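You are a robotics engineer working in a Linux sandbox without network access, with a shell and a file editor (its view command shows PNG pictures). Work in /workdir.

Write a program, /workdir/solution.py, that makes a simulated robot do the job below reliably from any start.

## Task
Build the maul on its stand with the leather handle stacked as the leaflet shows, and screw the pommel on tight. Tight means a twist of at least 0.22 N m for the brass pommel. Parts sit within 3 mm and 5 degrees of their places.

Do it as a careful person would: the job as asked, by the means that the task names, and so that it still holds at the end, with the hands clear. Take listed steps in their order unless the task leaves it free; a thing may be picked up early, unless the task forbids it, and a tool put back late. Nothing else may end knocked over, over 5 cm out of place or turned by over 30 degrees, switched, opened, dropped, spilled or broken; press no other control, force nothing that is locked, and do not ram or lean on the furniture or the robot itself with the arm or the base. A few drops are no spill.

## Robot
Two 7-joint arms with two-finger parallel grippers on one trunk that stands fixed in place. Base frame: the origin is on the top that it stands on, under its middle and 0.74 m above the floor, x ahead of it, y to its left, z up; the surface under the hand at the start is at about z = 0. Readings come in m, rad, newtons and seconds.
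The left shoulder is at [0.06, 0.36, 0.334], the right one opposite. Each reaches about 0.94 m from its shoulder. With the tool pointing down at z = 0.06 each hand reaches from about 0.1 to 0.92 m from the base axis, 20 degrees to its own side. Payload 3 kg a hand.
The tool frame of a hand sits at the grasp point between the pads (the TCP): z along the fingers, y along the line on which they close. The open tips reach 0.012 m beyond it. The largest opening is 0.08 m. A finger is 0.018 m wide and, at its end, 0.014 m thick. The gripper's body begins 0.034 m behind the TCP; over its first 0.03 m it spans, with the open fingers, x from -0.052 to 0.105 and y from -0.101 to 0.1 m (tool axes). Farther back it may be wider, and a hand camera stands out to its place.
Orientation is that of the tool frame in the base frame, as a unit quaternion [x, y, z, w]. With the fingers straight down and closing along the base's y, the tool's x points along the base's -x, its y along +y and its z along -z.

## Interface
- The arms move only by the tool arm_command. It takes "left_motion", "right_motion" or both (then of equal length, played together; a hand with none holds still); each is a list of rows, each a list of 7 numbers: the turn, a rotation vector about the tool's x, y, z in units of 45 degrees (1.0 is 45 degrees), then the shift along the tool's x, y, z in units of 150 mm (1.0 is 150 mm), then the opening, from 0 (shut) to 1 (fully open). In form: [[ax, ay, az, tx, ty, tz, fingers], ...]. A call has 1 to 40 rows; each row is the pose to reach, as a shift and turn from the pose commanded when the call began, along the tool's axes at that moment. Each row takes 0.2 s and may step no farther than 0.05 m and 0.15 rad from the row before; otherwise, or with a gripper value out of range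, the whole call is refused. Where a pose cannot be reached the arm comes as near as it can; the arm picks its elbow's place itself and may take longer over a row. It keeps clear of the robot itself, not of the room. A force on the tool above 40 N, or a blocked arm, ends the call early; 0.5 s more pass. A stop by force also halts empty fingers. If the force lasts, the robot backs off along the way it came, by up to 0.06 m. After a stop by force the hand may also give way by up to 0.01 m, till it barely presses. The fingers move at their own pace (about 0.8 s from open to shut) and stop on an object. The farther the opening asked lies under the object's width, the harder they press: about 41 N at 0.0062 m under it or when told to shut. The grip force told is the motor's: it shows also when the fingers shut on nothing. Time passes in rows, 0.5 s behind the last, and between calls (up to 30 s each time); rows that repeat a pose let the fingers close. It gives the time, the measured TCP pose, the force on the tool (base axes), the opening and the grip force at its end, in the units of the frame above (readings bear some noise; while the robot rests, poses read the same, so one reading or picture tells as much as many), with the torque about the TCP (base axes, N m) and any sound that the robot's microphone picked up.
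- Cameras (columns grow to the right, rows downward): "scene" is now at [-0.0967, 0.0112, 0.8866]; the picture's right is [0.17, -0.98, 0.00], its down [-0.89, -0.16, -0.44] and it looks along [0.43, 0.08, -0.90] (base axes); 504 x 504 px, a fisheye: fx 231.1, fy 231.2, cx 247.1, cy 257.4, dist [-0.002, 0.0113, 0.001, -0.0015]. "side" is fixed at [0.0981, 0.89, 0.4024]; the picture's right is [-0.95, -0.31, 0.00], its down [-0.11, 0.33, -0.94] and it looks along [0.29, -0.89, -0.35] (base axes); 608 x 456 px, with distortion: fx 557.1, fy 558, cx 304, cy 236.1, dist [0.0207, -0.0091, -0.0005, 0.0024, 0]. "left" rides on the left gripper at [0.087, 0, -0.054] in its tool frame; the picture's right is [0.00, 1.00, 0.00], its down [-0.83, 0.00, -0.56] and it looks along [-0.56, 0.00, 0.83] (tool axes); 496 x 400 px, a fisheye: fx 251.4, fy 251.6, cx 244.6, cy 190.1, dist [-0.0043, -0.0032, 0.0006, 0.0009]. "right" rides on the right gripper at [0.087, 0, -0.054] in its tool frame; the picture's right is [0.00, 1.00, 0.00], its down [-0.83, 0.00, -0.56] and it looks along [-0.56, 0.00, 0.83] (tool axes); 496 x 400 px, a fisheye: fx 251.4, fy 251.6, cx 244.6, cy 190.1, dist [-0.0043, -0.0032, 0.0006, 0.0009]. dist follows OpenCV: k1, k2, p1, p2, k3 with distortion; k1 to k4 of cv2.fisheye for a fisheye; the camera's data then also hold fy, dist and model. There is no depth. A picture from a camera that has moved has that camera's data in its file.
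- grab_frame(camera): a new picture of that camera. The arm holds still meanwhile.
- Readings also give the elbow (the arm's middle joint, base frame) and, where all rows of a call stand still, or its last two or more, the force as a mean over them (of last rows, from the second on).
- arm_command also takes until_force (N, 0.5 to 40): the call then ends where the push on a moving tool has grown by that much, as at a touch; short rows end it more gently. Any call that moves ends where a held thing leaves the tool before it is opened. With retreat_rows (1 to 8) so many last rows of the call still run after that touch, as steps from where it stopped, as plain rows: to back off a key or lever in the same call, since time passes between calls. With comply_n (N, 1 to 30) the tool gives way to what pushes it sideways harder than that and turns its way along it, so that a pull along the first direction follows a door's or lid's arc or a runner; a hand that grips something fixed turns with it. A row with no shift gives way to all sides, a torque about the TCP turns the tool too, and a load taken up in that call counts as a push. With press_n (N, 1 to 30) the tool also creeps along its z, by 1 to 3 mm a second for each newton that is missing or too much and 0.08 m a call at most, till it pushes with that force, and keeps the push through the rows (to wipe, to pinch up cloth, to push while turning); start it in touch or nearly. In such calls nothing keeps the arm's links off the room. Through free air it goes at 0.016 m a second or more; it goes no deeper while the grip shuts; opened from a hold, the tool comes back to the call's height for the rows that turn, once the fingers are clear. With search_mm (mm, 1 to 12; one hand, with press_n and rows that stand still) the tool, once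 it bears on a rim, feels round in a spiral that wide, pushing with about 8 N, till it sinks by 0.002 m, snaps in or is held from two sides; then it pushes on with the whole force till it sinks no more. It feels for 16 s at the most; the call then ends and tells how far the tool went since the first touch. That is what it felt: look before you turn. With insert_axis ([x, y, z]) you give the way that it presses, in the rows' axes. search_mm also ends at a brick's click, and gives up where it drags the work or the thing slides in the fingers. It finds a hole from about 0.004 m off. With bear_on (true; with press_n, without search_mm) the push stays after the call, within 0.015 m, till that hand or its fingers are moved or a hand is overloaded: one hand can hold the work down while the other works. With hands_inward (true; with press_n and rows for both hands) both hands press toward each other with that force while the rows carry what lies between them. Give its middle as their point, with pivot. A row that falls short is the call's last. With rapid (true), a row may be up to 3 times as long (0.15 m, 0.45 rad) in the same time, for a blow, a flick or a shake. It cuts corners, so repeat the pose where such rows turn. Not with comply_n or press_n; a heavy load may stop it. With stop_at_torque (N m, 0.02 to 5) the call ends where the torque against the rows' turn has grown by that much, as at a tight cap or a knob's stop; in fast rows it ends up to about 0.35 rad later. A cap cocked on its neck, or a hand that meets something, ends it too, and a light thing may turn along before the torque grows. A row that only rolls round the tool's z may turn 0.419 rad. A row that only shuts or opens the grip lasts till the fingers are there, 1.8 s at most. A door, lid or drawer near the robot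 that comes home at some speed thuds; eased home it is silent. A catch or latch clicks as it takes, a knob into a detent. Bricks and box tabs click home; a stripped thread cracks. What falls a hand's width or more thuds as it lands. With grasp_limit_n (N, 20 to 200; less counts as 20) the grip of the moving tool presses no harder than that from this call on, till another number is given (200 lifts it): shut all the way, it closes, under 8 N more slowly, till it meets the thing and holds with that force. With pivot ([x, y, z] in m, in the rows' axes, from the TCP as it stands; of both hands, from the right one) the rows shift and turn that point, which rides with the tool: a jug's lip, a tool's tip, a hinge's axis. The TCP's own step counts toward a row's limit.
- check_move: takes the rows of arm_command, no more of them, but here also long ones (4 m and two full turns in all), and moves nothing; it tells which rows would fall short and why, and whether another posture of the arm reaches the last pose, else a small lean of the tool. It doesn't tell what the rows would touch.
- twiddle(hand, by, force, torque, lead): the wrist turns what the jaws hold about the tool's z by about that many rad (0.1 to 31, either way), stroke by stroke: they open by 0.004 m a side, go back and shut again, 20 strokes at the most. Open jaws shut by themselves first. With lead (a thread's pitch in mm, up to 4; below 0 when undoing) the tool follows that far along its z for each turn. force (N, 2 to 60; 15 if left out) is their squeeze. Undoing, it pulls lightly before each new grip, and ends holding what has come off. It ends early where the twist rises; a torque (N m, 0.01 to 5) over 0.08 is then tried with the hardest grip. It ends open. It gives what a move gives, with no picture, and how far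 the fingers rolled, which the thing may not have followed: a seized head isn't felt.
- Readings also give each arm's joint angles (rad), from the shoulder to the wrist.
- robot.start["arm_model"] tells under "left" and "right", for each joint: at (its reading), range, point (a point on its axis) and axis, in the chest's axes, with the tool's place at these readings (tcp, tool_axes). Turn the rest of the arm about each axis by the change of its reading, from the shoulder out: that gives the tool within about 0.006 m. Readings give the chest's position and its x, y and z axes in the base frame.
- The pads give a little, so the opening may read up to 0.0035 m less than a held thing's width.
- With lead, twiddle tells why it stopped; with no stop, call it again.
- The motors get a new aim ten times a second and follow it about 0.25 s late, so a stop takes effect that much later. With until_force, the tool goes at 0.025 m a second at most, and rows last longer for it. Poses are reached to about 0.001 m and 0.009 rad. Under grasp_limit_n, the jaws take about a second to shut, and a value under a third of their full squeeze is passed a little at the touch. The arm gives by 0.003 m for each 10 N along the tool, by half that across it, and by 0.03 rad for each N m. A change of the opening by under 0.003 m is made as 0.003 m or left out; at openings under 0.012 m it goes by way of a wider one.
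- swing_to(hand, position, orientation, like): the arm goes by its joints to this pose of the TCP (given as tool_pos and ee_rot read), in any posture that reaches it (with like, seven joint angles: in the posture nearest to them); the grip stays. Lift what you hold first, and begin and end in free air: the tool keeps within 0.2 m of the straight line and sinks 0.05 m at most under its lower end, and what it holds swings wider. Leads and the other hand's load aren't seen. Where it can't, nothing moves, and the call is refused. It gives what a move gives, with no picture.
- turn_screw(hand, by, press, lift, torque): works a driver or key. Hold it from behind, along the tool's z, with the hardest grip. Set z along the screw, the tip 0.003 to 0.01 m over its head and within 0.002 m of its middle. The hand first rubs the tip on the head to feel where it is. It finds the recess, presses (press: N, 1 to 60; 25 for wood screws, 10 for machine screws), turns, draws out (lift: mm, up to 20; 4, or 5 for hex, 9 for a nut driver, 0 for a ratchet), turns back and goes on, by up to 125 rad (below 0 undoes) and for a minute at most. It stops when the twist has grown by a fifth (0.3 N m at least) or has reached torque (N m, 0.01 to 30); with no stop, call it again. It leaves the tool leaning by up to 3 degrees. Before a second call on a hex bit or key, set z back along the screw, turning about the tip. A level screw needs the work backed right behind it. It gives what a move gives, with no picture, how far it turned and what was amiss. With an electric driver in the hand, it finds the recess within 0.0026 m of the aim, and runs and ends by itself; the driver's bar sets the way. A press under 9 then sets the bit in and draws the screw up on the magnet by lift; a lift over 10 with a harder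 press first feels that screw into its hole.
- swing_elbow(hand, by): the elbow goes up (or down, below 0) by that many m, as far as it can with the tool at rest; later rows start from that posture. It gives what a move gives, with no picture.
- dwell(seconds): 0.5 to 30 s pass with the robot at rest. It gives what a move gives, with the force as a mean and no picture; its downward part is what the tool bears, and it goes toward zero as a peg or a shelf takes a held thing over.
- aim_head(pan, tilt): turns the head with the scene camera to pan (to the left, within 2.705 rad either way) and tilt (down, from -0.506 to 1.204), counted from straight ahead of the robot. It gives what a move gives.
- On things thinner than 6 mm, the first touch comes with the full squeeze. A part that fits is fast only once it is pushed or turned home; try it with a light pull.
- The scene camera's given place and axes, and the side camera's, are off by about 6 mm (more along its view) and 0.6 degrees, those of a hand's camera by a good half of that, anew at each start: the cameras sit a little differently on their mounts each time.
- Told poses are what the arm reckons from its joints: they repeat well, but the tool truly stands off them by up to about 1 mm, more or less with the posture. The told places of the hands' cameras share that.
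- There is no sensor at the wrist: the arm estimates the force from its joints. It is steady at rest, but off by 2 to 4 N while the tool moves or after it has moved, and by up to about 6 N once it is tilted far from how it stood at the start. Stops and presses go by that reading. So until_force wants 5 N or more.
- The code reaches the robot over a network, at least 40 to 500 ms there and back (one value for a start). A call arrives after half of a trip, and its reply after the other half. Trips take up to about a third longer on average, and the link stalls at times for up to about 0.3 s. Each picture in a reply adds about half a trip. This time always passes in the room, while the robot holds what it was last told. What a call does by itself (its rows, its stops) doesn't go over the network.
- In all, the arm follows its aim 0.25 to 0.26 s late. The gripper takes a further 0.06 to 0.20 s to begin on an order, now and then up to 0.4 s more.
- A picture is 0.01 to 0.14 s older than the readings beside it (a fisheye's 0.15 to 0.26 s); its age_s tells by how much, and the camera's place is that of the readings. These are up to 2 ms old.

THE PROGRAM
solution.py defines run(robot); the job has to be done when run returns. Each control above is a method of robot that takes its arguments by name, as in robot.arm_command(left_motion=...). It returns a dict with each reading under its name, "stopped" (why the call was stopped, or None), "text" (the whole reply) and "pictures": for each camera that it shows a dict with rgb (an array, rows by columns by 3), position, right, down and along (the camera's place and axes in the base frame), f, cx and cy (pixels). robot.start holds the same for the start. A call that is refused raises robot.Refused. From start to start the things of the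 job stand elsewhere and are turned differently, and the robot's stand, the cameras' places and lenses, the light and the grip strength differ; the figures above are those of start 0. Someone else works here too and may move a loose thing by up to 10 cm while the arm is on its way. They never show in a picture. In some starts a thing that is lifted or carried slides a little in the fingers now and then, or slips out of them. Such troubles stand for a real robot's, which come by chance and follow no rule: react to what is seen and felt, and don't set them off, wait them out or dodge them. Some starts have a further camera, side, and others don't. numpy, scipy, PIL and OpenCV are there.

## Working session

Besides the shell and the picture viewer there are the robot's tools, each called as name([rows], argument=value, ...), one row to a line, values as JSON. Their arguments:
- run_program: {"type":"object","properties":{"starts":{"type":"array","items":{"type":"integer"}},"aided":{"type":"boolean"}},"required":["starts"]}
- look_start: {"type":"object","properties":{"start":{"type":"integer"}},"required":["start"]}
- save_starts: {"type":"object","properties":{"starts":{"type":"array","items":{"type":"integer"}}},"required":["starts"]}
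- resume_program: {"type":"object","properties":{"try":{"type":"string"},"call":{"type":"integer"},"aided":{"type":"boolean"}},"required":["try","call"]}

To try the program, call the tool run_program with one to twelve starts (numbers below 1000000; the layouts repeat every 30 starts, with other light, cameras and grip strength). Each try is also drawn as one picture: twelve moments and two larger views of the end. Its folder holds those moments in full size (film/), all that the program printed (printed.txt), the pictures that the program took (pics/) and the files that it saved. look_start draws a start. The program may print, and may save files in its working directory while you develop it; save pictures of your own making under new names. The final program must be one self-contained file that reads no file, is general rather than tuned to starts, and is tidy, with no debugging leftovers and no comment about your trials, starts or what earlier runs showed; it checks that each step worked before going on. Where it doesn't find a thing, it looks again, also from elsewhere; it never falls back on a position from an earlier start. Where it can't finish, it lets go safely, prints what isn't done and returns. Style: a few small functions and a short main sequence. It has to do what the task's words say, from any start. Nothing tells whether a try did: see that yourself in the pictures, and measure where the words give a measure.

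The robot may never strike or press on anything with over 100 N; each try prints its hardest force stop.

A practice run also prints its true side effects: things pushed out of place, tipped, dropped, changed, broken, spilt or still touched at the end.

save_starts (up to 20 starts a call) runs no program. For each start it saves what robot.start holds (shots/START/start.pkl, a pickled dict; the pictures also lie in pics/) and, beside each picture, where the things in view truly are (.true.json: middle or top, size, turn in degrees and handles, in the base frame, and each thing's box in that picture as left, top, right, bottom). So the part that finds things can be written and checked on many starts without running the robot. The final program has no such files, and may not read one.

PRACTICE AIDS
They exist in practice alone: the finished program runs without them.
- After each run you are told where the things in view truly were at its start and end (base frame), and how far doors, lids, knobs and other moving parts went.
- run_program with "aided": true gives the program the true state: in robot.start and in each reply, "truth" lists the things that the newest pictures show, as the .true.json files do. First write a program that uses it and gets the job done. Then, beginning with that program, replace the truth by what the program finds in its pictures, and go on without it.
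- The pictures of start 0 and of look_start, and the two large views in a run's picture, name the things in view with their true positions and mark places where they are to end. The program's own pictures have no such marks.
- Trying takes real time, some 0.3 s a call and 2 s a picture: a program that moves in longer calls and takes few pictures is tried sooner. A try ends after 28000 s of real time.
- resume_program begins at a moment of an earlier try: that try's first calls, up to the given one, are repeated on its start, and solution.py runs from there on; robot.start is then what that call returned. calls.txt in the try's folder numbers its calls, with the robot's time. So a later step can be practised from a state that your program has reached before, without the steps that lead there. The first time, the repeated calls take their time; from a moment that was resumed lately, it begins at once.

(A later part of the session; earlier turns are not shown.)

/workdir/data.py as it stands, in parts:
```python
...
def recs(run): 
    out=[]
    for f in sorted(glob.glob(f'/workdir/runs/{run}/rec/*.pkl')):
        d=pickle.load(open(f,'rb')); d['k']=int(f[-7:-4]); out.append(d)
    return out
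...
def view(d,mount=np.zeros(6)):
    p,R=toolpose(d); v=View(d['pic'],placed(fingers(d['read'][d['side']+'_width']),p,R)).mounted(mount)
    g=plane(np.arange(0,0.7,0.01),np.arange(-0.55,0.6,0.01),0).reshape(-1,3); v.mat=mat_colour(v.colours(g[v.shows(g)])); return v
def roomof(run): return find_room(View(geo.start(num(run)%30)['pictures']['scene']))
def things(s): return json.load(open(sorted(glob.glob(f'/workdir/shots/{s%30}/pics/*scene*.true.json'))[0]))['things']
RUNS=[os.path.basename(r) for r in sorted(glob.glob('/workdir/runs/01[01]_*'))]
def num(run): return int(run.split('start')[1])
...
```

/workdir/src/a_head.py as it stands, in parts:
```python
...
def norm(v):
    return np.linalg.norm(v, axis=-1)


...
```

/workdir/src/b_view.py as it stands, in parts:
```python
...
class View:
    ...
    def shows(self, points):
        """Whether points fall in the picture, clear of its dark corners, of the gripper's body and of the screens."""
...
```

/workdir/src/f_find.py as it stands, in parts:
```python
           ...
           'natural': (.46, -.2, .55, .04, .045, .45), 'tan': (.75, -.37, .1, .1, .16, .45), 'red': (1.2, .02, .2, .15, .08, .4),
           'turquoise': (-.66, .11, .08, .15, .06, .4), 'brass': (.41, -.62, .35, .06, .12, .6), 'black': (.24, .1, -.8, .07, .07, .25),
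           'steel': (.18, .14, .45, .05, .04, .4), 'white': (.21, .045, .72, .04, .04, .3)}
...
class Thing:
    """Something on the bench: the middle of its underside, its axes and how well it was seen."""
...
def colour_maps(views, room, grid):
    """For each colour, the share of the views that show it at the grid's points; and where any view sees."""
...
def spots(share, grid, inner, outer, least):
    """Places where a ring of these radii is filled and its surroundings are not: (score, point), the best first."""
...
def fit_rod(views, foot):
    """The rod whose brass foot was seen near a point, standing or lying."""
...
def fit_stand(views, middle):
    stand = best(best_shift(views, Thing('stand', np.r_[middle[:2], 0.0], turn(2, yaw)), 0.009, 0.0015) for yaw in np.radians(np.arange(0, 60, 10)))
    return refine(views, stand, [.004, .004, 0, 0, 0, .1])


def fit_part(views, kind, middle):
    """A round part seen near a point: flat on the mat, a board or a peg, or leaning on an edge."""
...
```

View /workdir/v/m.png

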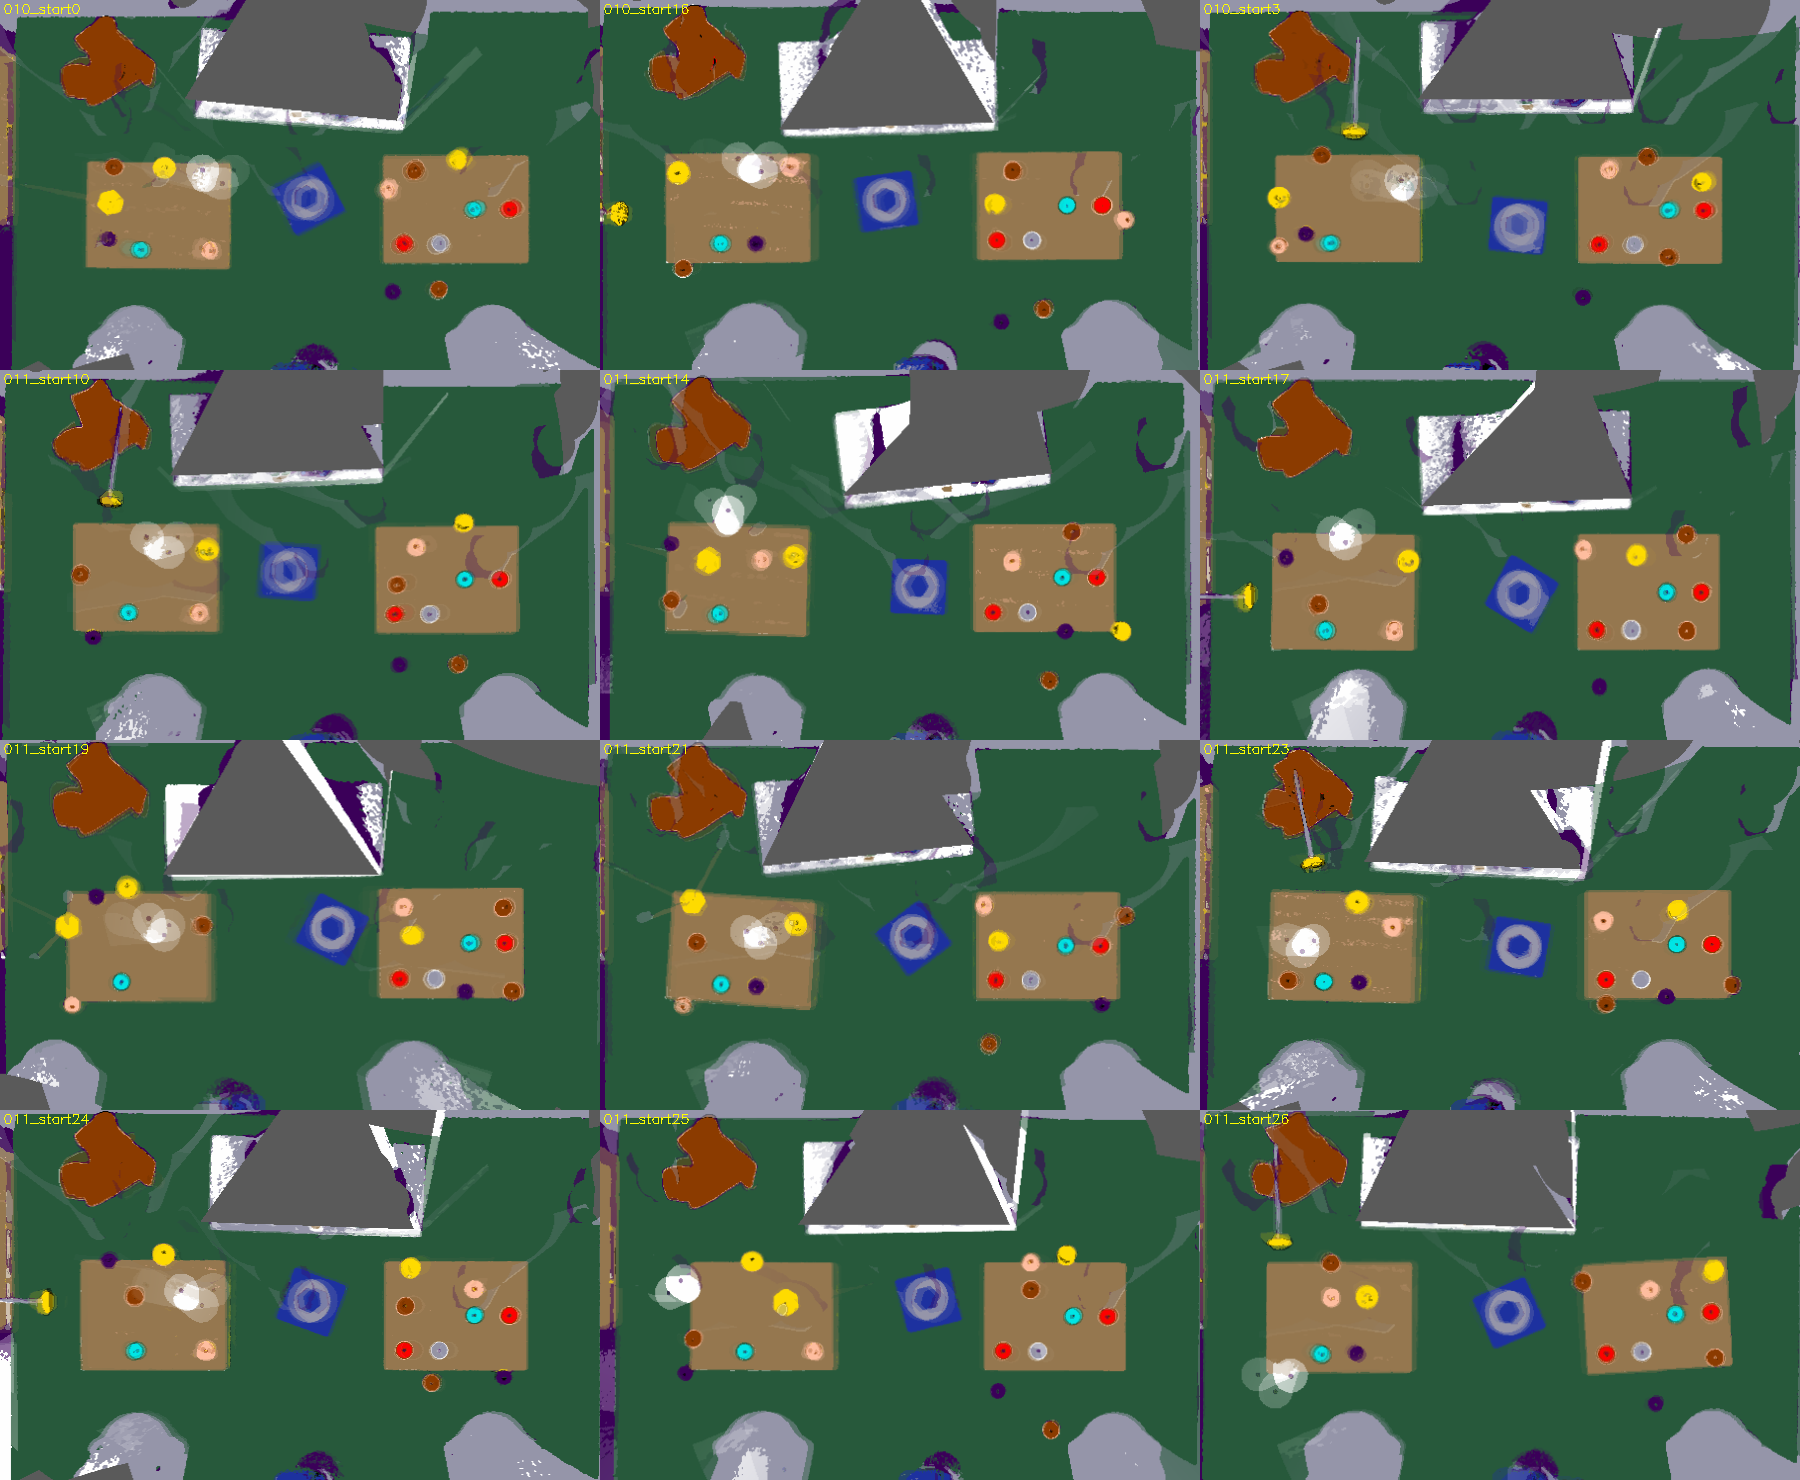

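```bash
cd /workdir && cat >> src/f_find.py <<'E'


def fit(views, kind, point):
    """The thing of that kind which the pictures show near a point."""
    views = sorted((view for view in views if view.shows(point[None])[0]), key=lambda view: norm(view.p - point))[:3]
    if not views:
        return Thing(kind, point)
    return fit_rod(views, point) if kind == 'rod' else fit_stand(views, point) if kind == 'stand' else fit_part(views, kind, point)


def sightings(views, room, colour, middle=(0, 0), reach=1.0):
    """Points where the pictures show a patch of a part's colour and size."""
    z, inner, outer, least = {'white': (0.066, 0.006, 0.026, 0.35), 'brass': (0.015, 0.0, 0.018, 0.12),
                              'blue': (0.018, 0.04, 0.055, 0.25)}.get(colour, (0.015, 0.006, 0.016, 0.3))
    grid = room.grid(z, middle, reach)
    return spots(colour_maps(views, room, grid)[0][colour], grid, inner, outer, least)
E
cat > t.py <<'E'
from cal import *
NAME=lambda n:n.replace('leather ','').replace('maul ','').replace('brass ','').replace('steel ','')
for run in RUNS:
    room=roomof(run); V=[view(d) for d in recs(run)[:6]]; T=things(num(run)); t0=time.time(); print(run)
    for colour in ('blue','white','brass','steel','black','tan','natural','turquoise','red'):
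        out=[]
        for s,p in sightings(V,room,colour):
            t=min(T,key=lambda t:norm(np.array(t['centre'][:2])-p[:2])); e=norm(np.array(t['centre'][:2])-p[:2])
            n=NAME(t['name']) if e<0.02 else '??%s'%p[:2].round(2)
            if colour=='brass':
                F=[fit(V,k,p) for k in('rod','bolster','pommel')]; n+=' '+' '.join('%.2f'%f.score for f in F)
            out.append('%s %.2f e%.0f'%(n,s,e*1e3) if colour in('brass','blue','white','steel') or e>0.008 or s<0.6 or colour not in n else '.')
        print('  ',colour,' | '.join(out),end='' if colour not in('white','brass') else '\n')
    print('  %.0fs'%(time.time()-t0))
E
python t.py
```

```text
010_start0
   blue stand 0.27 e1   white head 0.54 e4 | ??[ 0.53 -0.07] 0.39 e174
   brass bolster 0.36 0.64 0.55 0.84 e4 | ??[ 0.43 -0.29] 0.36 0.47 0.53 0.81 e92 | rod 0.63 0.49 0.37 0.63 e4
   steel washer 0.79 e2 | ??[ 0.75 -0.52] 0.52 e440 | ??[ 0.68 -0.13] 0.52 e282 | ??[ 0.75 -0.24] 0.51 e345 | ??[0.72 0.61] 0.48 e363 | ??[0.75 0.18] 0.47 e351 | ??[ 0.71 -0.22] 0.46 e301 | ??[0.02 0.47] 0.46 e263 | ??[ 0.62 -0.18] 0.46 e213 | ??[0.74 0.31] 0.45 e324 | ??[ 0.75 -0.34] 0.44 e370 | ??[ 0.01 -0.03] 0.43 e195 | ??[ 0.75 -0.48] 0.42 e430 | ??[ 0.75 -0.48] 0.42 e430 | ??[0.74 0.23] 0.42 e331 | ??[ 0.75 -0.43] 0.41 e412 | ??[ 0.75 -0.39] 0.41 e392 | ??[ 0.01 -0.53] 0.40 e316 | ??[ 0.54 -0.54] 0.38 e252 | ??[0.69 0.2 ] 0.34 e286 | ??[0.75 0.62] 0.32 e390 | ??[0.75 0.4 ] 0.31 e327 | ??[0.32 0.02] 0.30 e30 | ??[ 0.38 -0.  ] 0.30 e33   black . | . | ??[0.68 0.62] 0.68 e337 | ??[0.02 0.62] 0.62 e328 | ??[0.27 0.62] 0.47 e204 | ??[0.74 0.17] 0.45 e342 | ??[0.07 0.62] 0.39 e288 | ??[0.23 0.62] 0.38 e209 | ??[0.18 0.62] 0.38 e223 | ??[0.12 0.62] 0.37 e257 | ??[ 0.65 -0.14] 0.36 e249 | ??[ 0.65 -0.56] 0.33 e361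 | ??[0.03 0.01] 0.31 e210   tan . | . | . | ??[0.71 0.42] 0.37 e293 | ??[0.68 0.46] 0.31 e265   natural . | .   turquoise . | .   red . | .  8s
010_start16
   blue    white head 0.47 e3
   brass ??[ 0.34 -0.13] 0.25 0.40 0.52 0.92 e72 | bolster 0.32 0.58 0.51 0.86 e2 | ??[0.32 0.63] 0.51 0.33 0.36 0.72 e85
   steel washer 0.89 e3 | ??[ 0.73 -0.41] 0.60 e410 | ??[0.04 0.  ] 0.47 e151 | ??[ 0.73 -0.15] 0.45 e333 | ??[ 0.73 -0.28] 0.43 e355 | ??[0.73 0.65] 0.42 e363 | ??[0.01 0.46] 0.40 e197 | ??[ 0.74 -0.22] 0.40 e341 | ??[ 0.73 -0.34] 0.39 e378 | ??[ 0.73 -0.34] 0.39 e377 | ??[ 0.74 -0.34] 0.39 e378 | ??[ 0.73 -0.01] 0.35 e363 | ??[0.65 0.2 ] 0.33 e256 | ??[ 0.66 -0.07] 0.33 e270 | ??[0.01 0.27] 0.33 e256 | ??[0.62 0.24] 0.30 e210 | ??[0.74 0.5 ] 0.30 e341   black . | . | ??[ 0.73 -0.03] 0.51 e356 | ??[ 0.65 -0.22] 0.44 e253 | ??[ 0.01 -0.01] 0.38 e151 | ??[0.63 0.22] 0.38 e229 | ??[0.74 0.17] 0.33 e354 | ??[0.64 0.52] 0.33 e245   tan . | . | . | ??[0.72 0.47] 0.38 e322 | ??[0.68 0.52] 0.33 e285 | ??[0.62 0.54] 0.32 e222   natural . | .   turquoise . | .   red . | .  7s
010_start3
   blue    white ??[ 0.04 -0.44] 0.42 e208
   brass bolster 0.34 0.67 0.61 0.88 e2 | ??[ 0.38 -0.44] 0.32 0.51 0.56 0.83 e54 | ??[0.49 0.26] 0.56 0.38 0.38 0.55 e83
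   steel washer 0.86 e4 | ??[ 0.67 -0.28] 0.70 e236 | ??[0.74 0.56] 0.53 e340 | ??[0.75 0.1 ] 0.49 e228 | ??[0.75 0.23] 0.48 e168 | ??[0.01 0.46] 0.47 e245 | ??[ 0.01 -0.51] 0.46 e263 | ??[0.54 0.11] 0.46 e157 | ??[0.75 0.17] 0.44 e188 | ??[ 0.63 -0.29] 0.44 e191 | ??[0.63 0.1 ] 0.43 e169 | ??[0.75 0.45] 0.43 e255 | ??[0.75 0.45] 0.43 e256 | ??[0.75 0.46] 0.43 e258 | ??[0.75 0.46] 0.43 e259 | ??[0.75 0.52] 0.42 e313 | ??[0.75 0.39] 0.42 e213 | ??[0.75 0.39] 0.42 e214 | ??[0.75 0.39] 0.42 e215 | ??[0.75 0.4 ] 0.42 e217 | ??[ 0.74 -0.62] 0.42 e422 | ??[0.75 0.35] 0.41 e189 | ??[0.54 0.04] 0.40 e211 | ??[0.7  0.08] 0.39 e216 | ??[ 0.54 -0.01] 0.37 e243 | ??[ 0.01 -0.63] 0.34 e344 | ??[ 0.71 -0.58] 0.33 e366   black . | . | ??[0.7  0.05] 0.54 e243 | ??[0.75 0.01] 0.53 e297 | ??[0.68 0.56] 0.49 e319 | ??[0.75 0.06] 0.42 e259 | ??[0.02 0.56] 0.39 e278 | ??[ 0.02 -0.03] 0.35 e212 | ??[0.28 0.56] 0.34 e148   tan . | . | . | ??[0.72 0.37] 0.34 e179   natural . | .   turquoise . | .   red . | .  7s
011_start10
   blue    white head 0.62 e7 | ??[0.02 0.4 ] 0.35 e203
   brass ??[ 0.44 -0.27] 0.31 0.41 0.50 0.90 e103 | bolster 0.34 0.61 0.57 0.70 e4 | ??[0.49 0.44] 0.47 0.37 0.38 0.50 e91
   steel washer 0.85 e6 | ??[ 0.74 -0.44] 0.66 e419 | ??[ 0.73 -0.12] 0.64 e342 | ??[ 0.62 -0.09] 0.64 e243 | ??[ 0.09 -0.53] 0.48 e277 | ??[ 0.01 -0.52] 0.47 e301 | ??[0.74 0.65] 0.46 e265 | ??[ 0.55 -0.47] 0.44 e260 | ??[0.01 0.45] 0.41 e197 | ??[ 0.74 -0.41] 0.40 e412 | ??[0.6  0.31] 0.40 e131 | ??[ 0.05 -0.53] 0.39 e290 | ??[0.74 0.34] 0.35 e187 | ??[0.74 0.29] 0.35 e220 | ??[ 0.63 -0.53] 0.34 e350 | ??[0.74 0.56] 0.34 e206 | ??[0.74 0.57] 0.34 e208 | ??[0.74 0.56] 0.34 e207 | ??[0.74 0.56] 0.34 e208 | ??[0.74 0.57] 0.34 e209 | ??[0.74 0.56] 0.34 e208 | ??[0.74 0.56] 0.34 e209 | ??[0.74 0.43] 0.33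 e161 | ??[0.74 0.43] 0.33 e161 | ??[0.74 0.43] 0.33 e163 | ??[0.74 0.43] 0.33 e163 | ??[0.74 0.62] 0.33 e242 | ??[0.74 0.62] 0.33 e244 | ??[0.74 0.38] 0.32 e169 | ??[0.74 0.52] 0.31 e185 | ??[0.74 0.52] 0.31 e186   black . | . | ??[0.74 0.24] 0.65 e253 | ??[0.69 0.26] 0.40 e212 | ??[ 0.55 -0.43] 0.38 e235 | ??[0.03 0.01] 0.36 e193 | ??[ 0.01 -0.03] 0.36 e174 | ??[0.68 0.66] 0.35 e247 | ??[0.68 0.66] 0.35 e248   tan . | . | . | ??[0.71 0.46] 0.35 e136   natural . | .   turquoise . | .   red . | .  7s
011_start14
   blue    white ??[0.62 0.12] 0.70 e293 | head 0.57 e7 | ??[ 0.53 -0.14] 0.42 e170 | ??[ 0.52 -0.07] 0.36 e185
   brass ??[ 0.22 -0.39] 0.37 0.43 0.55 0.92 e116 | bolster 0.34 0.54 0.47 0.73 e6 | rod 0.47 0.39 0.33 0.57 e7
   steel washer 0.93 e2 | ??[0.06 0.44] 0.66 e196 | ??[0.73 0.66] 0.61 e356 | ??[ 0.73 -0.49] 0.55 e371 | ??[ 0.73 -0.34] 0.53 e314 | ??[ 0.69 -0.53] 0.50 e365 | ??[ 0.1  -0.54] 0.48 e288 | ??[ 0.73 -0.38] 0.42 e324 | ??[ 0.05 -0.54] 0.41 e299 | ??[ 0.01 -0.54] 0.40 e310 | ??[ 0.74 -0.42] 0.39 e341 | ??[ 0.64 -0.53] 0.36 e328 | ??[0.74 0.44] 0.32 e288 | ??[0.01 0.03] 0.32 e294 | ??[ 0.37 -0.54] 0.32 e203 | ??[0.28 0.02] 0.32 e36 | ??[ 0.2  -0.54] 0.32 e239 | ??[ 0.14 -0.54] 0.32 e273 | ??[ 0.42 -0.54] 0.31 e219 | ??[ 0.33 -0.  ] 0.31 e31 | ??[ 0.57 -0.49] 0.31 e246   black . | . | ??[0.01 0.66] 0.52 e299 | ??[0.01 0.66] 0.52 e300 | ??[0.02 0.66] 0.52 e297 | ??[0.02 0.66] 0.52 e298 | ??[0.02 0.66] 0.52 e295 | ??[0.02 0.66] 0.52 e296 | ??[0.59 0.1 ] 0.47 e279 | ??[0.28 0.66] 0.43 e126 | ??[0.69 0.66] 0.38 e320 | ??[0.19 0.66] 0.38 e160 | ??[0.08 0.66] 0.38 e244 | ??[0.64 0.1 ] 0.36 e316 | ??[0.64 0.1 ] 0.36 e319 | ??[ 0.04 -0.  ] 0.34 e254 | ??[ 0.56 -0.44] 0.31 e202   tan . | . | . | ??[0.72 0.46] 0.35 e269   natural . | .   turquoise . | .   red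 . | .  8s
011_start17
   blue ??[0.3  0.01] 0.33 e30   white head 0.75 e6 | ??[0.56 0.16] 0.49 e243 | ??[0.44 0.21] 0.38 e111
   brass ??[ 0.35 -0.21] 0.27 0.45 0.47 0.95 e91 | bolster 0.37 0.59 0.55 0.83 e3 | ??[0.27 0.58] 0.56 0.36 0.41 0.54 e89
   steel washer 0.88 e4 | ??[0.68 0.66] 0.57 e366 | ??[ 0.68 -0.43] 0.53 e319 | ??[0.68 0.01] 0.52 e344 | ??[ 0.68 -0.27] 0.50 e299 | ??[ 0.01 -0.52] 0.46 e287 | ??[ 0.54 -0.18] 0.39 e200 | ??[ 0.6  -0.16] 0.37 e251 | ??[0.06 0.44] 0.37 e155 | ??[0.68 0.5 ] 0.36 e316 | ??[ 0.09 -0.53] 0.36 e248 | ??[ 0.09 -0.53] 0.36 e246 | ??[0.68 0.44] 0.35 e300 | ??[0.68 0.23] 0.33 e337 | ??[0.24 0.04] 0.33 e38 | ??[0.68 0.28] 0.33 e314 | ??[0.68 0.1 ] 0.32 e380 | ??[0.68 0.1 ] 0.32 e379 | ??[0.69 0.1 ] 0.32 e382 | ??[0.69 0.1 ] 0.32 e381 | ??[0.69 0.09] 0.32 e383 | ??[0.69 0.1 ] 0.32 e384 | ??[0.46 0.22] 0.32 e129 | ??[ 0.68 -0.34] 0.32 e298 | ??[0.68 0.36] 0.32 e297 | ??[ 0.68 -0.31] 0.32 e296 | ??[0.3  0.01] 0.32 e28 | ??[0.68 0.17] 0.32 e355 | ??[0.12 0.35] 0.31 e112 | ??[0.68 0.57] 0.30 e344 | ??[0.69 0.57] 0.30 e346   black . | . | ??[ 0.64 -0.42] 0.55 e277 | ??[0.02 0.67] 0.46 e255 | ??[0.53 0.16] 0.44 e217 | ??[0.24 0.67] 0.44 e34 | ??[0.63 0.67] 0.40 e330 | ??[ 0.57 -0.42] 0.39 e208 | ??[0.09 0.67] 0.36 e187 | ??[0.13 0.67] 0.35 e143 | ??[0.58 0.15] 0.33 e260 | ??[0.62 0.62] 0.32 e299 | ??[0.03 0.01] 0.32 e163 | ??[0.19 0.67] 0.30 e81   tan . | . | . | ??[0.66 0.47] 0.35 e284 | ??[0.63 0.51] 0.31 e269   natural . | .   turquoise . | .   red . | .  7s
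011_start19
   blue ??[ 0.34 -0.22] 0.30 e33   white head 0.76 e1 | ??[0.59 0.13] 0.48 e172 | ??[ 0.71 -0.15] 0.43 e358 | ??[ 0.02 -0.5 ] 0.39 e221
   brass ??[ 0.35 -0.36] 0.30 0.47 0.47 0.91 e59 | bolster 0.34 0.57 0.47 0.83 e4 | rod 0.52 0.42 0.35 0.69 e1
   steel washer 0.85 e2 | ??[0.72 0.45] 0.46 e348 | ??[0.01 0.04] 0.43 e304 | ??[0.08 0.42] 0.38 e164 | ??[ 0.68 -0.28] 0.35 e281 | ??[ 0.53 -0.3 ] 0.34 e131 | ??[ 0.33 -0.2 ] 0.31 e30   black . | . | ??[0.63 0.06] 0.48 e238 | ??[ 0.58 -0.25] 0.35 e200 | ??[ 0.64 -0.21] 0.35 e268 | ??[0.04 0.01] 0.32 e297 | ??[0.09 0.47] 0.32 e188 | ??[0.69 0.01] 0.31 e314 | ??[ 0.65 -0.4 ] 0.31 e258 | ??[0.67 0.45] 0.30 e303   tan . | . | . | ??[0.71 0.27] 0.36 e276   natural . | .   turquoise . | .   red . | .  8s
011_start21
   blue stand 0.37 e5   white head 0.69 e3 | ??[0.1  0.38] 0.40 e150 | ??[0.53 0.02] 0.37 e168 | ??[0.5  0.32] 0.36 e131
   brass ??[ 0.34 -0.14] 0.28 0.42 0.44 0.92 e76 | bolster 0.34 0.52 0.47 0.73 e3 | rod 0.47 0.42 0.36 0.64 e2
   steel washer 0.86 e3 | ??[0.73 0.65] 0.52 e355 | ??[ 0.74 -0.44] 0.51 e348 | ??[ 0.74 -0.44] 0.51 e350 | ??[ 0.09 -0.53] 0.43 e221 | ??[ 0.56 -0.49] 0.42 e196 | ??[0.65 0.3 ] 0.41 e277 | ??[ 0.6 -0.5] 0.41 e234 | ??[ 0.01 -0.53] 0.41 e270 | ??[ 0.7  -0.08] 0.39 e294 | ??[0.32 0.01] 0.39 e35 | ??[0.54 0.33] 0.37 e178 | ??[ 0.66 -0.09] 0.36 e245 | ??[0.73 0.23] 0.36 e361 | ??[ 0.73 -0.09] 0.35 e321 | ??[0.38 0.02] 0.35 e37 | ??[ 0.74 -0.39] 0.35 e344 | ??[ 0.74 -0.25] 0.34 e358 | ??[ 0.74 -0.25] 0.34 e357 | ??[ 0.74 -0.25] 0.34 e356 | ??[ 0.74 -0.25] 0.34 e359 | ??[ 0.74 -0.25] 0.34 e359 | ??[ 0.74 -0.25] 0.34 e358 | ??[ 0.74 -0.25] 0.34 e360 | ??[ 0.74 -0.21] 0.33 e341 | ??[ 0.74 -0.21] 0.33 e340 | ??[ 0.74 -0.21] 0.33 e343 | ??[ 0.74 -0.21] 0.33 e342 | ??[ 0.62 -0.05] 0.33 e218 |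 ??[ 0.74 -0.14] 0.33 e331 | ??[ 0.64 -0.53] 0.32 e285 | ??[ 0.74 -0.34] 0.31 e350 | ??[ 0.74 -0.34] 0.31 e352   black . | . | ??[0.65 0.27] 0.47 e277 | ??[0.04 0.01] 0.32 e150   tan . | . | . | ??[0.72 0.47] 0.33 e301   natural . | natural disc 0.47 e6   turquoise . | .   red . | .  8s
011_start23
   blue    white head 0.72 e1 | ??[ 0.58 -0.21] 0.39 e204 | ??[0.58 0.22] 0.38 e145
   brass ??[ 0.4  -0.38] 0.28 0.40 0.45 0.88 e70 | bolster 0.35 0.56 0.48 0.81 e1 | ??[0.49 0.35] 0.56 0.36 0.38 0.55 e97
   steel washer 0.94 e4 | ??[0.72 0.56] 0.70 e231 | ??[ 0.02 -0.04] 0.49 e272 | ??[ 0.73 -0.26] 0.47 e351 | ??[ 0.01 -0.52] 0.44 e237 | ??[0.73 0.15] 0.43 e263 | ??[ 0.6  -0.15] 0.41 e236 | ??[0.04 0.01] 0.39 e294 | ??[ 0.72 -0.41] 0.39 e393 | ??[0.65 0.2 ] 0.38 e178 | ??[ 0.73 -0.6 ] 0.36 e429 | ??[0.48 0.08] 0.36 e157 | ??[0.01 0.44] 0.33 e250 | ??[ 0.3  -0.05] 0.33 e31 | ??[0.73 0.31] 0.33 e151 | ??[ 0.31 -0.09] 0.32 e34 | ??[ 0.6  -0.58] 0.32 e304 | ??[ 0.36 -0.07] 0.31 e34 | ??[0.06 0.44] 0.30 e200 | ??[ 0.57 -0.56] 0.30 e272   black . | . | ??[ 0.55 -0.16] 0.66 e180 | ??[0.68 0.56] 0.56 e212 | ??[ 0.62 -0.13] 0.54 e262 | ??[ 0.62 -0.13] 0.54 e262 | ??[0.28 0.56] 0.38 e164 | ??[0.01 0.56] 0.35 e292   tan . | . | . | ??[0.56 0.39] 0.37 e29 | ??[0.68 0.41] 0.34 e98   natural . | .   turquoise . | .   red . | .  7s
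011_start24
   blue ??[ 0.34 -0.03] 0.25 e38   white head 0.53 e1 | ??[0.05 0.61] 0.47 e312 | ??[0.62 0.22] 0.42 e191 | ??[ 0.51 -0.1 ] 0.38 e182
   brass ??[ 0.42 -0.19] 0.37 0.44 0.57 0.94 e77 | bolster 0.33 0.64 0.53 0.94 e4 | ??[0.35 0.54] 0.48 0.34 0.36 0.61 e93
   steel washer 0.92 e3 | ??[0.72 0.62] 0.83 e349 | ??[0.67 0.15] 0.54 e268 | ??[ 0.66 -0.18] 0.47 e308 | ??[ 0.01 -0.52] 0.42 e237 | ??[ 0.73 -0.54] 0.38 e412 | ??[ 0.74 -0.54] 0.38 e416 | ??[ 0.73 -0.28] 0.37 e348 | ??[0.5  0.03] 0.36 e145 | ??[ 0.49 -0.03] 0.34 e143 | ??[ 0.59 -0.2 ] 0.31 e235 | ??[0.33 0.  ] 0.31 e30 | ??[ 0.73 -0.35] 0.30 e351   black . | . | ??[0.68 0.62] 0.62 e319 | ??[ 0.61 -0.18] 0.54 e260 | ??[0.29 0.62] 0.48 e75 | ??[0.04 0.01] 0.41 e288 | ??[ 0.61 -0.53] 0.35 e309 | ??[ 0.55 -0.19] 0.33 e200 | ??[0.66 0.12] 0.32 e271   tan . | . | . | ??[0.72 0.42] 0.34 e282 | ??[0.68 0.46] 0.30 e251   natural . | .   turquoise . | .   red . | .  7s
011_start25
   blue    white head 0.70 e5 | ??[0.62 0.27] 0.41 e214
   brass bolster 0.33 0.56 0.44 0.96 e3 | ??[ 0.45 -0.26] 0.32 0.45 0.57 0.93 e77 | rod 0.64 0.52 0.42 0.45 e6
   steel washer 0.77 e2 | ??[0.73 0.67] 0.53 e374 | ??[ 0.74 -0.4 ] 0.51 e367 | ??[0.67 0.21] 0.38 e282 | ??[ 0.74 -0.28] 0.37 e312 | ??[ 0.74 -0.28] 0.37 e314 | ??[0.74 0.17] 0.35 e366 | ??[ 0.74 -0.33] 0.35 e331 | ??[ 0.01 -0.03] 0.34 e184 | ??[0.33 0.02] 0.34 e31 | ??[ 0.68 -0.08] 0.32 e263 | ??[ 0.74 -0.24] 0.31 e305 | ??[0.74 0.5 ] 0.31 e319 | ??[ 0.6  -0.12] 0.30 e175   black . | . | ??[0.29 0.67] 0.52 e174 | ??[0.02 0.67] 0.50 e252 | ??[0.12 0.67] 0.46 e181 | ??[ 0.04 -0.01] 0.44 e177 | ??[0.66 0.19] 0.39 e288 | ??[0.69 0.67] 0.36 e339 | ??[ 0.65 -0.21] 0.34 e211 | ??[0.08 0.67] 0.33 e206   tan . | . | . | ??[0.72 0.47] 0.33 e289   natural . | .   turquoise . | .   red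 . | .  7s
011_start26
   blue ??[0.35 0.02] 0.30 e31 | ??[0.31 0.09] 0.28 e40   white head 0.74 e8 | ??[0.51 0.33] 0.48 e110 | ??[0.09 0.4 ] 0.38 e161
   brass ??[ 0.41 -0.35] 0.30 0.41 0.46 0.94 e81 | bolster 0.33 0.56 0.50 0.85 e4 | ??[0.47 0.51] 0.50 0.33 0.33 0.59 e99
   steel washer 0.89 e5 | ??[ 0.01 -0.5 ] 0.47 e270 | ??[ 0.53 -0.06] 0.43 e145 | ??[ 0.72 -0.4 ] 0.41 e386 | ??[0.72 0.65] 0.41 e204 | ??[0.67 0.31] 0.40 e224 | ??[0.3  0.06] 0.32 e35   black black disc 0.83 e9 | . | ??[ 0.61 -0.48] 0.74 e305 | ??[ 0.61 -0.47] 0.74 e304 | ??[ 0.53 -0.46] 0.62 e228 | ??[0.73 0.27] 0.38 e286 | ??[0.04 0.02] 0.33 e263   tan . | . | . | ??[0.58 0.54] 0.42 e30 | ??[0.61 0.54] 0.42 e50 | ??[0.71 0.47] 0.34 e144   natural . | .   turquoise . | .   red . | .  7s
011_start5
   blue stand 0.39 e6   white head 0.48 e6 | ??[0.02 0.42] 0.43 e202 | ??[0.64 0.33] 0.36 e198
   brass ??[ 0.4  -0.34] 0.29 0.37 0.49 0.97 e68 | bolster 0.34 0.53 0.47 0.74 e2 | rod 0.53 0.43 0.38 0.56 e5
   steel washer 0.89 e3 | ??[ 0.62 -0.08] 0.54 e229 | ??[0.01 0.45] 0.51 e205 | ??[ 0.01 -0.04] 0.46 e166 | ??[ 0.01 -0.53] 0.44 e346 | ??[ 0.09 -0.53] 0.42 e298 | ??[ 0.57 -0.48] 0.39 e274 | ??[ 0.72 -0.44] 0.38 e384 | ??[0.06 0.44] 0.36 e160 | ??[ 0.64 -0.53] 0.35 e362 | ??[ 0.72 -0.11] 0.35 e324 | ??[ 0.72 -0.11] 0.35 e325 | ??[ 0.73 -0.11] 0.35 e336 | ??[ 0.73 -0.11] 0.35 e337 | ??[0.72 0.65] 0.35 e353 | ??[ 0.73 -0.35] 0.33 e344 | ??[ 0.56 -0.1 ] 0.33 e170 | ??[0.01 0.27] 0.31 e283   black . | black disc 0.44 e4 | ??[ 0.56 -0.43] 0.30 e246   tan . | . | . | ??[0.72 0.47] 0.34 e264 | ??[0.61 0.39] 0.34 e155 | ??[0.68 0.51] 0.30 e246   natural . | .   turquoise . | .   red . | .  7s
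011_start6
   blue    white head 0.69 e4 | ??[ 0.53 -0.11] 0.39 e144 | ??[0.6  0.15] 0.39 e252
   brass ??[ 0.4  -0.24] 0.25 0.41 0.48 0.94 e65 | bolster 0.37 0.60 0.51 0.85 e2 | ??[0.49 0.48] 0.55 0.35 0.36 0.55 e91
   steel washer 0.89 e4 | ??[ 0.73 -0.28] 0.64 e287 | ??[ 0.73 -0.41] 0.60 e313 | ??[0.74 0.65] 0.52 e245 | ??[ 0.74 -0.2 ] 0.51 e305 | ??[0.74 0.49] 0.34 e166 | ??[0.74 0.44] 0.34 e165 | ??[0.74 0.58] 0.33 e201 | ??[0.32 0.08] 0.32 e29 | ??[0.75 0.01] 0.31 e397 | ??[ 0.01 -0.53] 0.31 e300 | ??[0.39 0.08] 0.31 e35   black . | . | ??[ 0.63 -0.23] 0.66 e194 | ??[0.63 0.15] 0.51 e269 | ??[ 0.57 -0.23] 0.50 e138 | ??[0.58 0.14] 0.39 e234 | ??[ 0.72 -0.19] 0.39 e288 | ??[0.04 0.  ] 0.38 e255 | ??[0.01 0.65] 0.31 e241   tan . | . | . | ??[0.57 0.49] 0.40 e26 | ??[0.72 0.47] 0.31 e139   natural . | .   turquoise . | .   red . | .  7s
011_start8
   blue ??[0.33 0.04] 0.36 e34   white head 0.77 e4 | ??[0.1  0.38] 0.49 e120 | ??[ 0.57 -0.12] 0.41 e155
   brass bolster 0.34 0.61 0.51 0.86 e3 | ??[ 0.42 -0.28] 0.34 0.36 0.51 0.82 e69 | ??[0.48 0.38] 0.55 0.37 0.38 0.59 e99
   steel washer 0.94 e3 | ??[ 0.73 -0.41] 0.57 e351 | ??[ 0.73 -0.16] 0.54 e291 | ??[0.73 0.65] 0.52 e313 | ??[ 0.68 -0.09] 0.52 e262 | ??[ 0.73 -0.29] 0.43 e297 | black disc 0.39 e4 | ??[0.73 0.19] 0.38 e238 | ??[0.74 0.01] 0.37 e367 | ??[ 0.73 -0.34] 0.37 e312 | ??[ 0.6  -0.14] 0.37 e173 | ??[ 0.47 -0.53] 0.35 e232 | ??[ 0.01 -0.03] 0.35 e249 | ??[ 0.63 -0.54] 0.35 e358 | ??[ 0.63 -0.53] 0.35 e351 | ??[0.73 0.44] 0.35 e167 | ??[0.73 0.5 ] 0.35 e194 | ??[0.73 0.38] 0.34 e151 | ??[0.73 0.57] 0.33 e246 | ??[0.73 0.62] 0.33 e282 | ??[ 0.73 -0.03] 0.33 e335 | ??[0.73 0.34] 0.31 e155 | ??[ 0.62 -0.06] 0.30 e236   black . | black disc 0.47 e1 | ??[0.59 0.23] 0.45 e150 | ??[ 0.49 -0.52] 0.42 e245 | ??[0.67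 0.66] 0.37 e296   tan . | . | . | ??[0.71 0.47] 0.36 e160   natural . | .   turquoise . | .   red . | .  7s
```

```bash
cd /workdir && ls && wc -l src/*.py *.py
```

```text
__pycache__
aid.py
base.py
cal.py
data.py
dev.py
geo.py
kin.py
mont.py
mounts.pkl
pics
rec.py
runs
shots
solution.py
src
start0
t.py
v
   51 src/a_head.py
   51 src/b_view.py
  255 src/c_arm.py
   34 src/d_room.py
  103 src/e_fit.py
  155 src/f_find.py
   47 aid.py
   51 base.py
   24 cal.py
   27 data.py
    4 dev.py
   44 geo.py
   72 kin.py
   18 mont.py
   33 rec.py
   17 solution.py
   14 t.py
 1000 total
```

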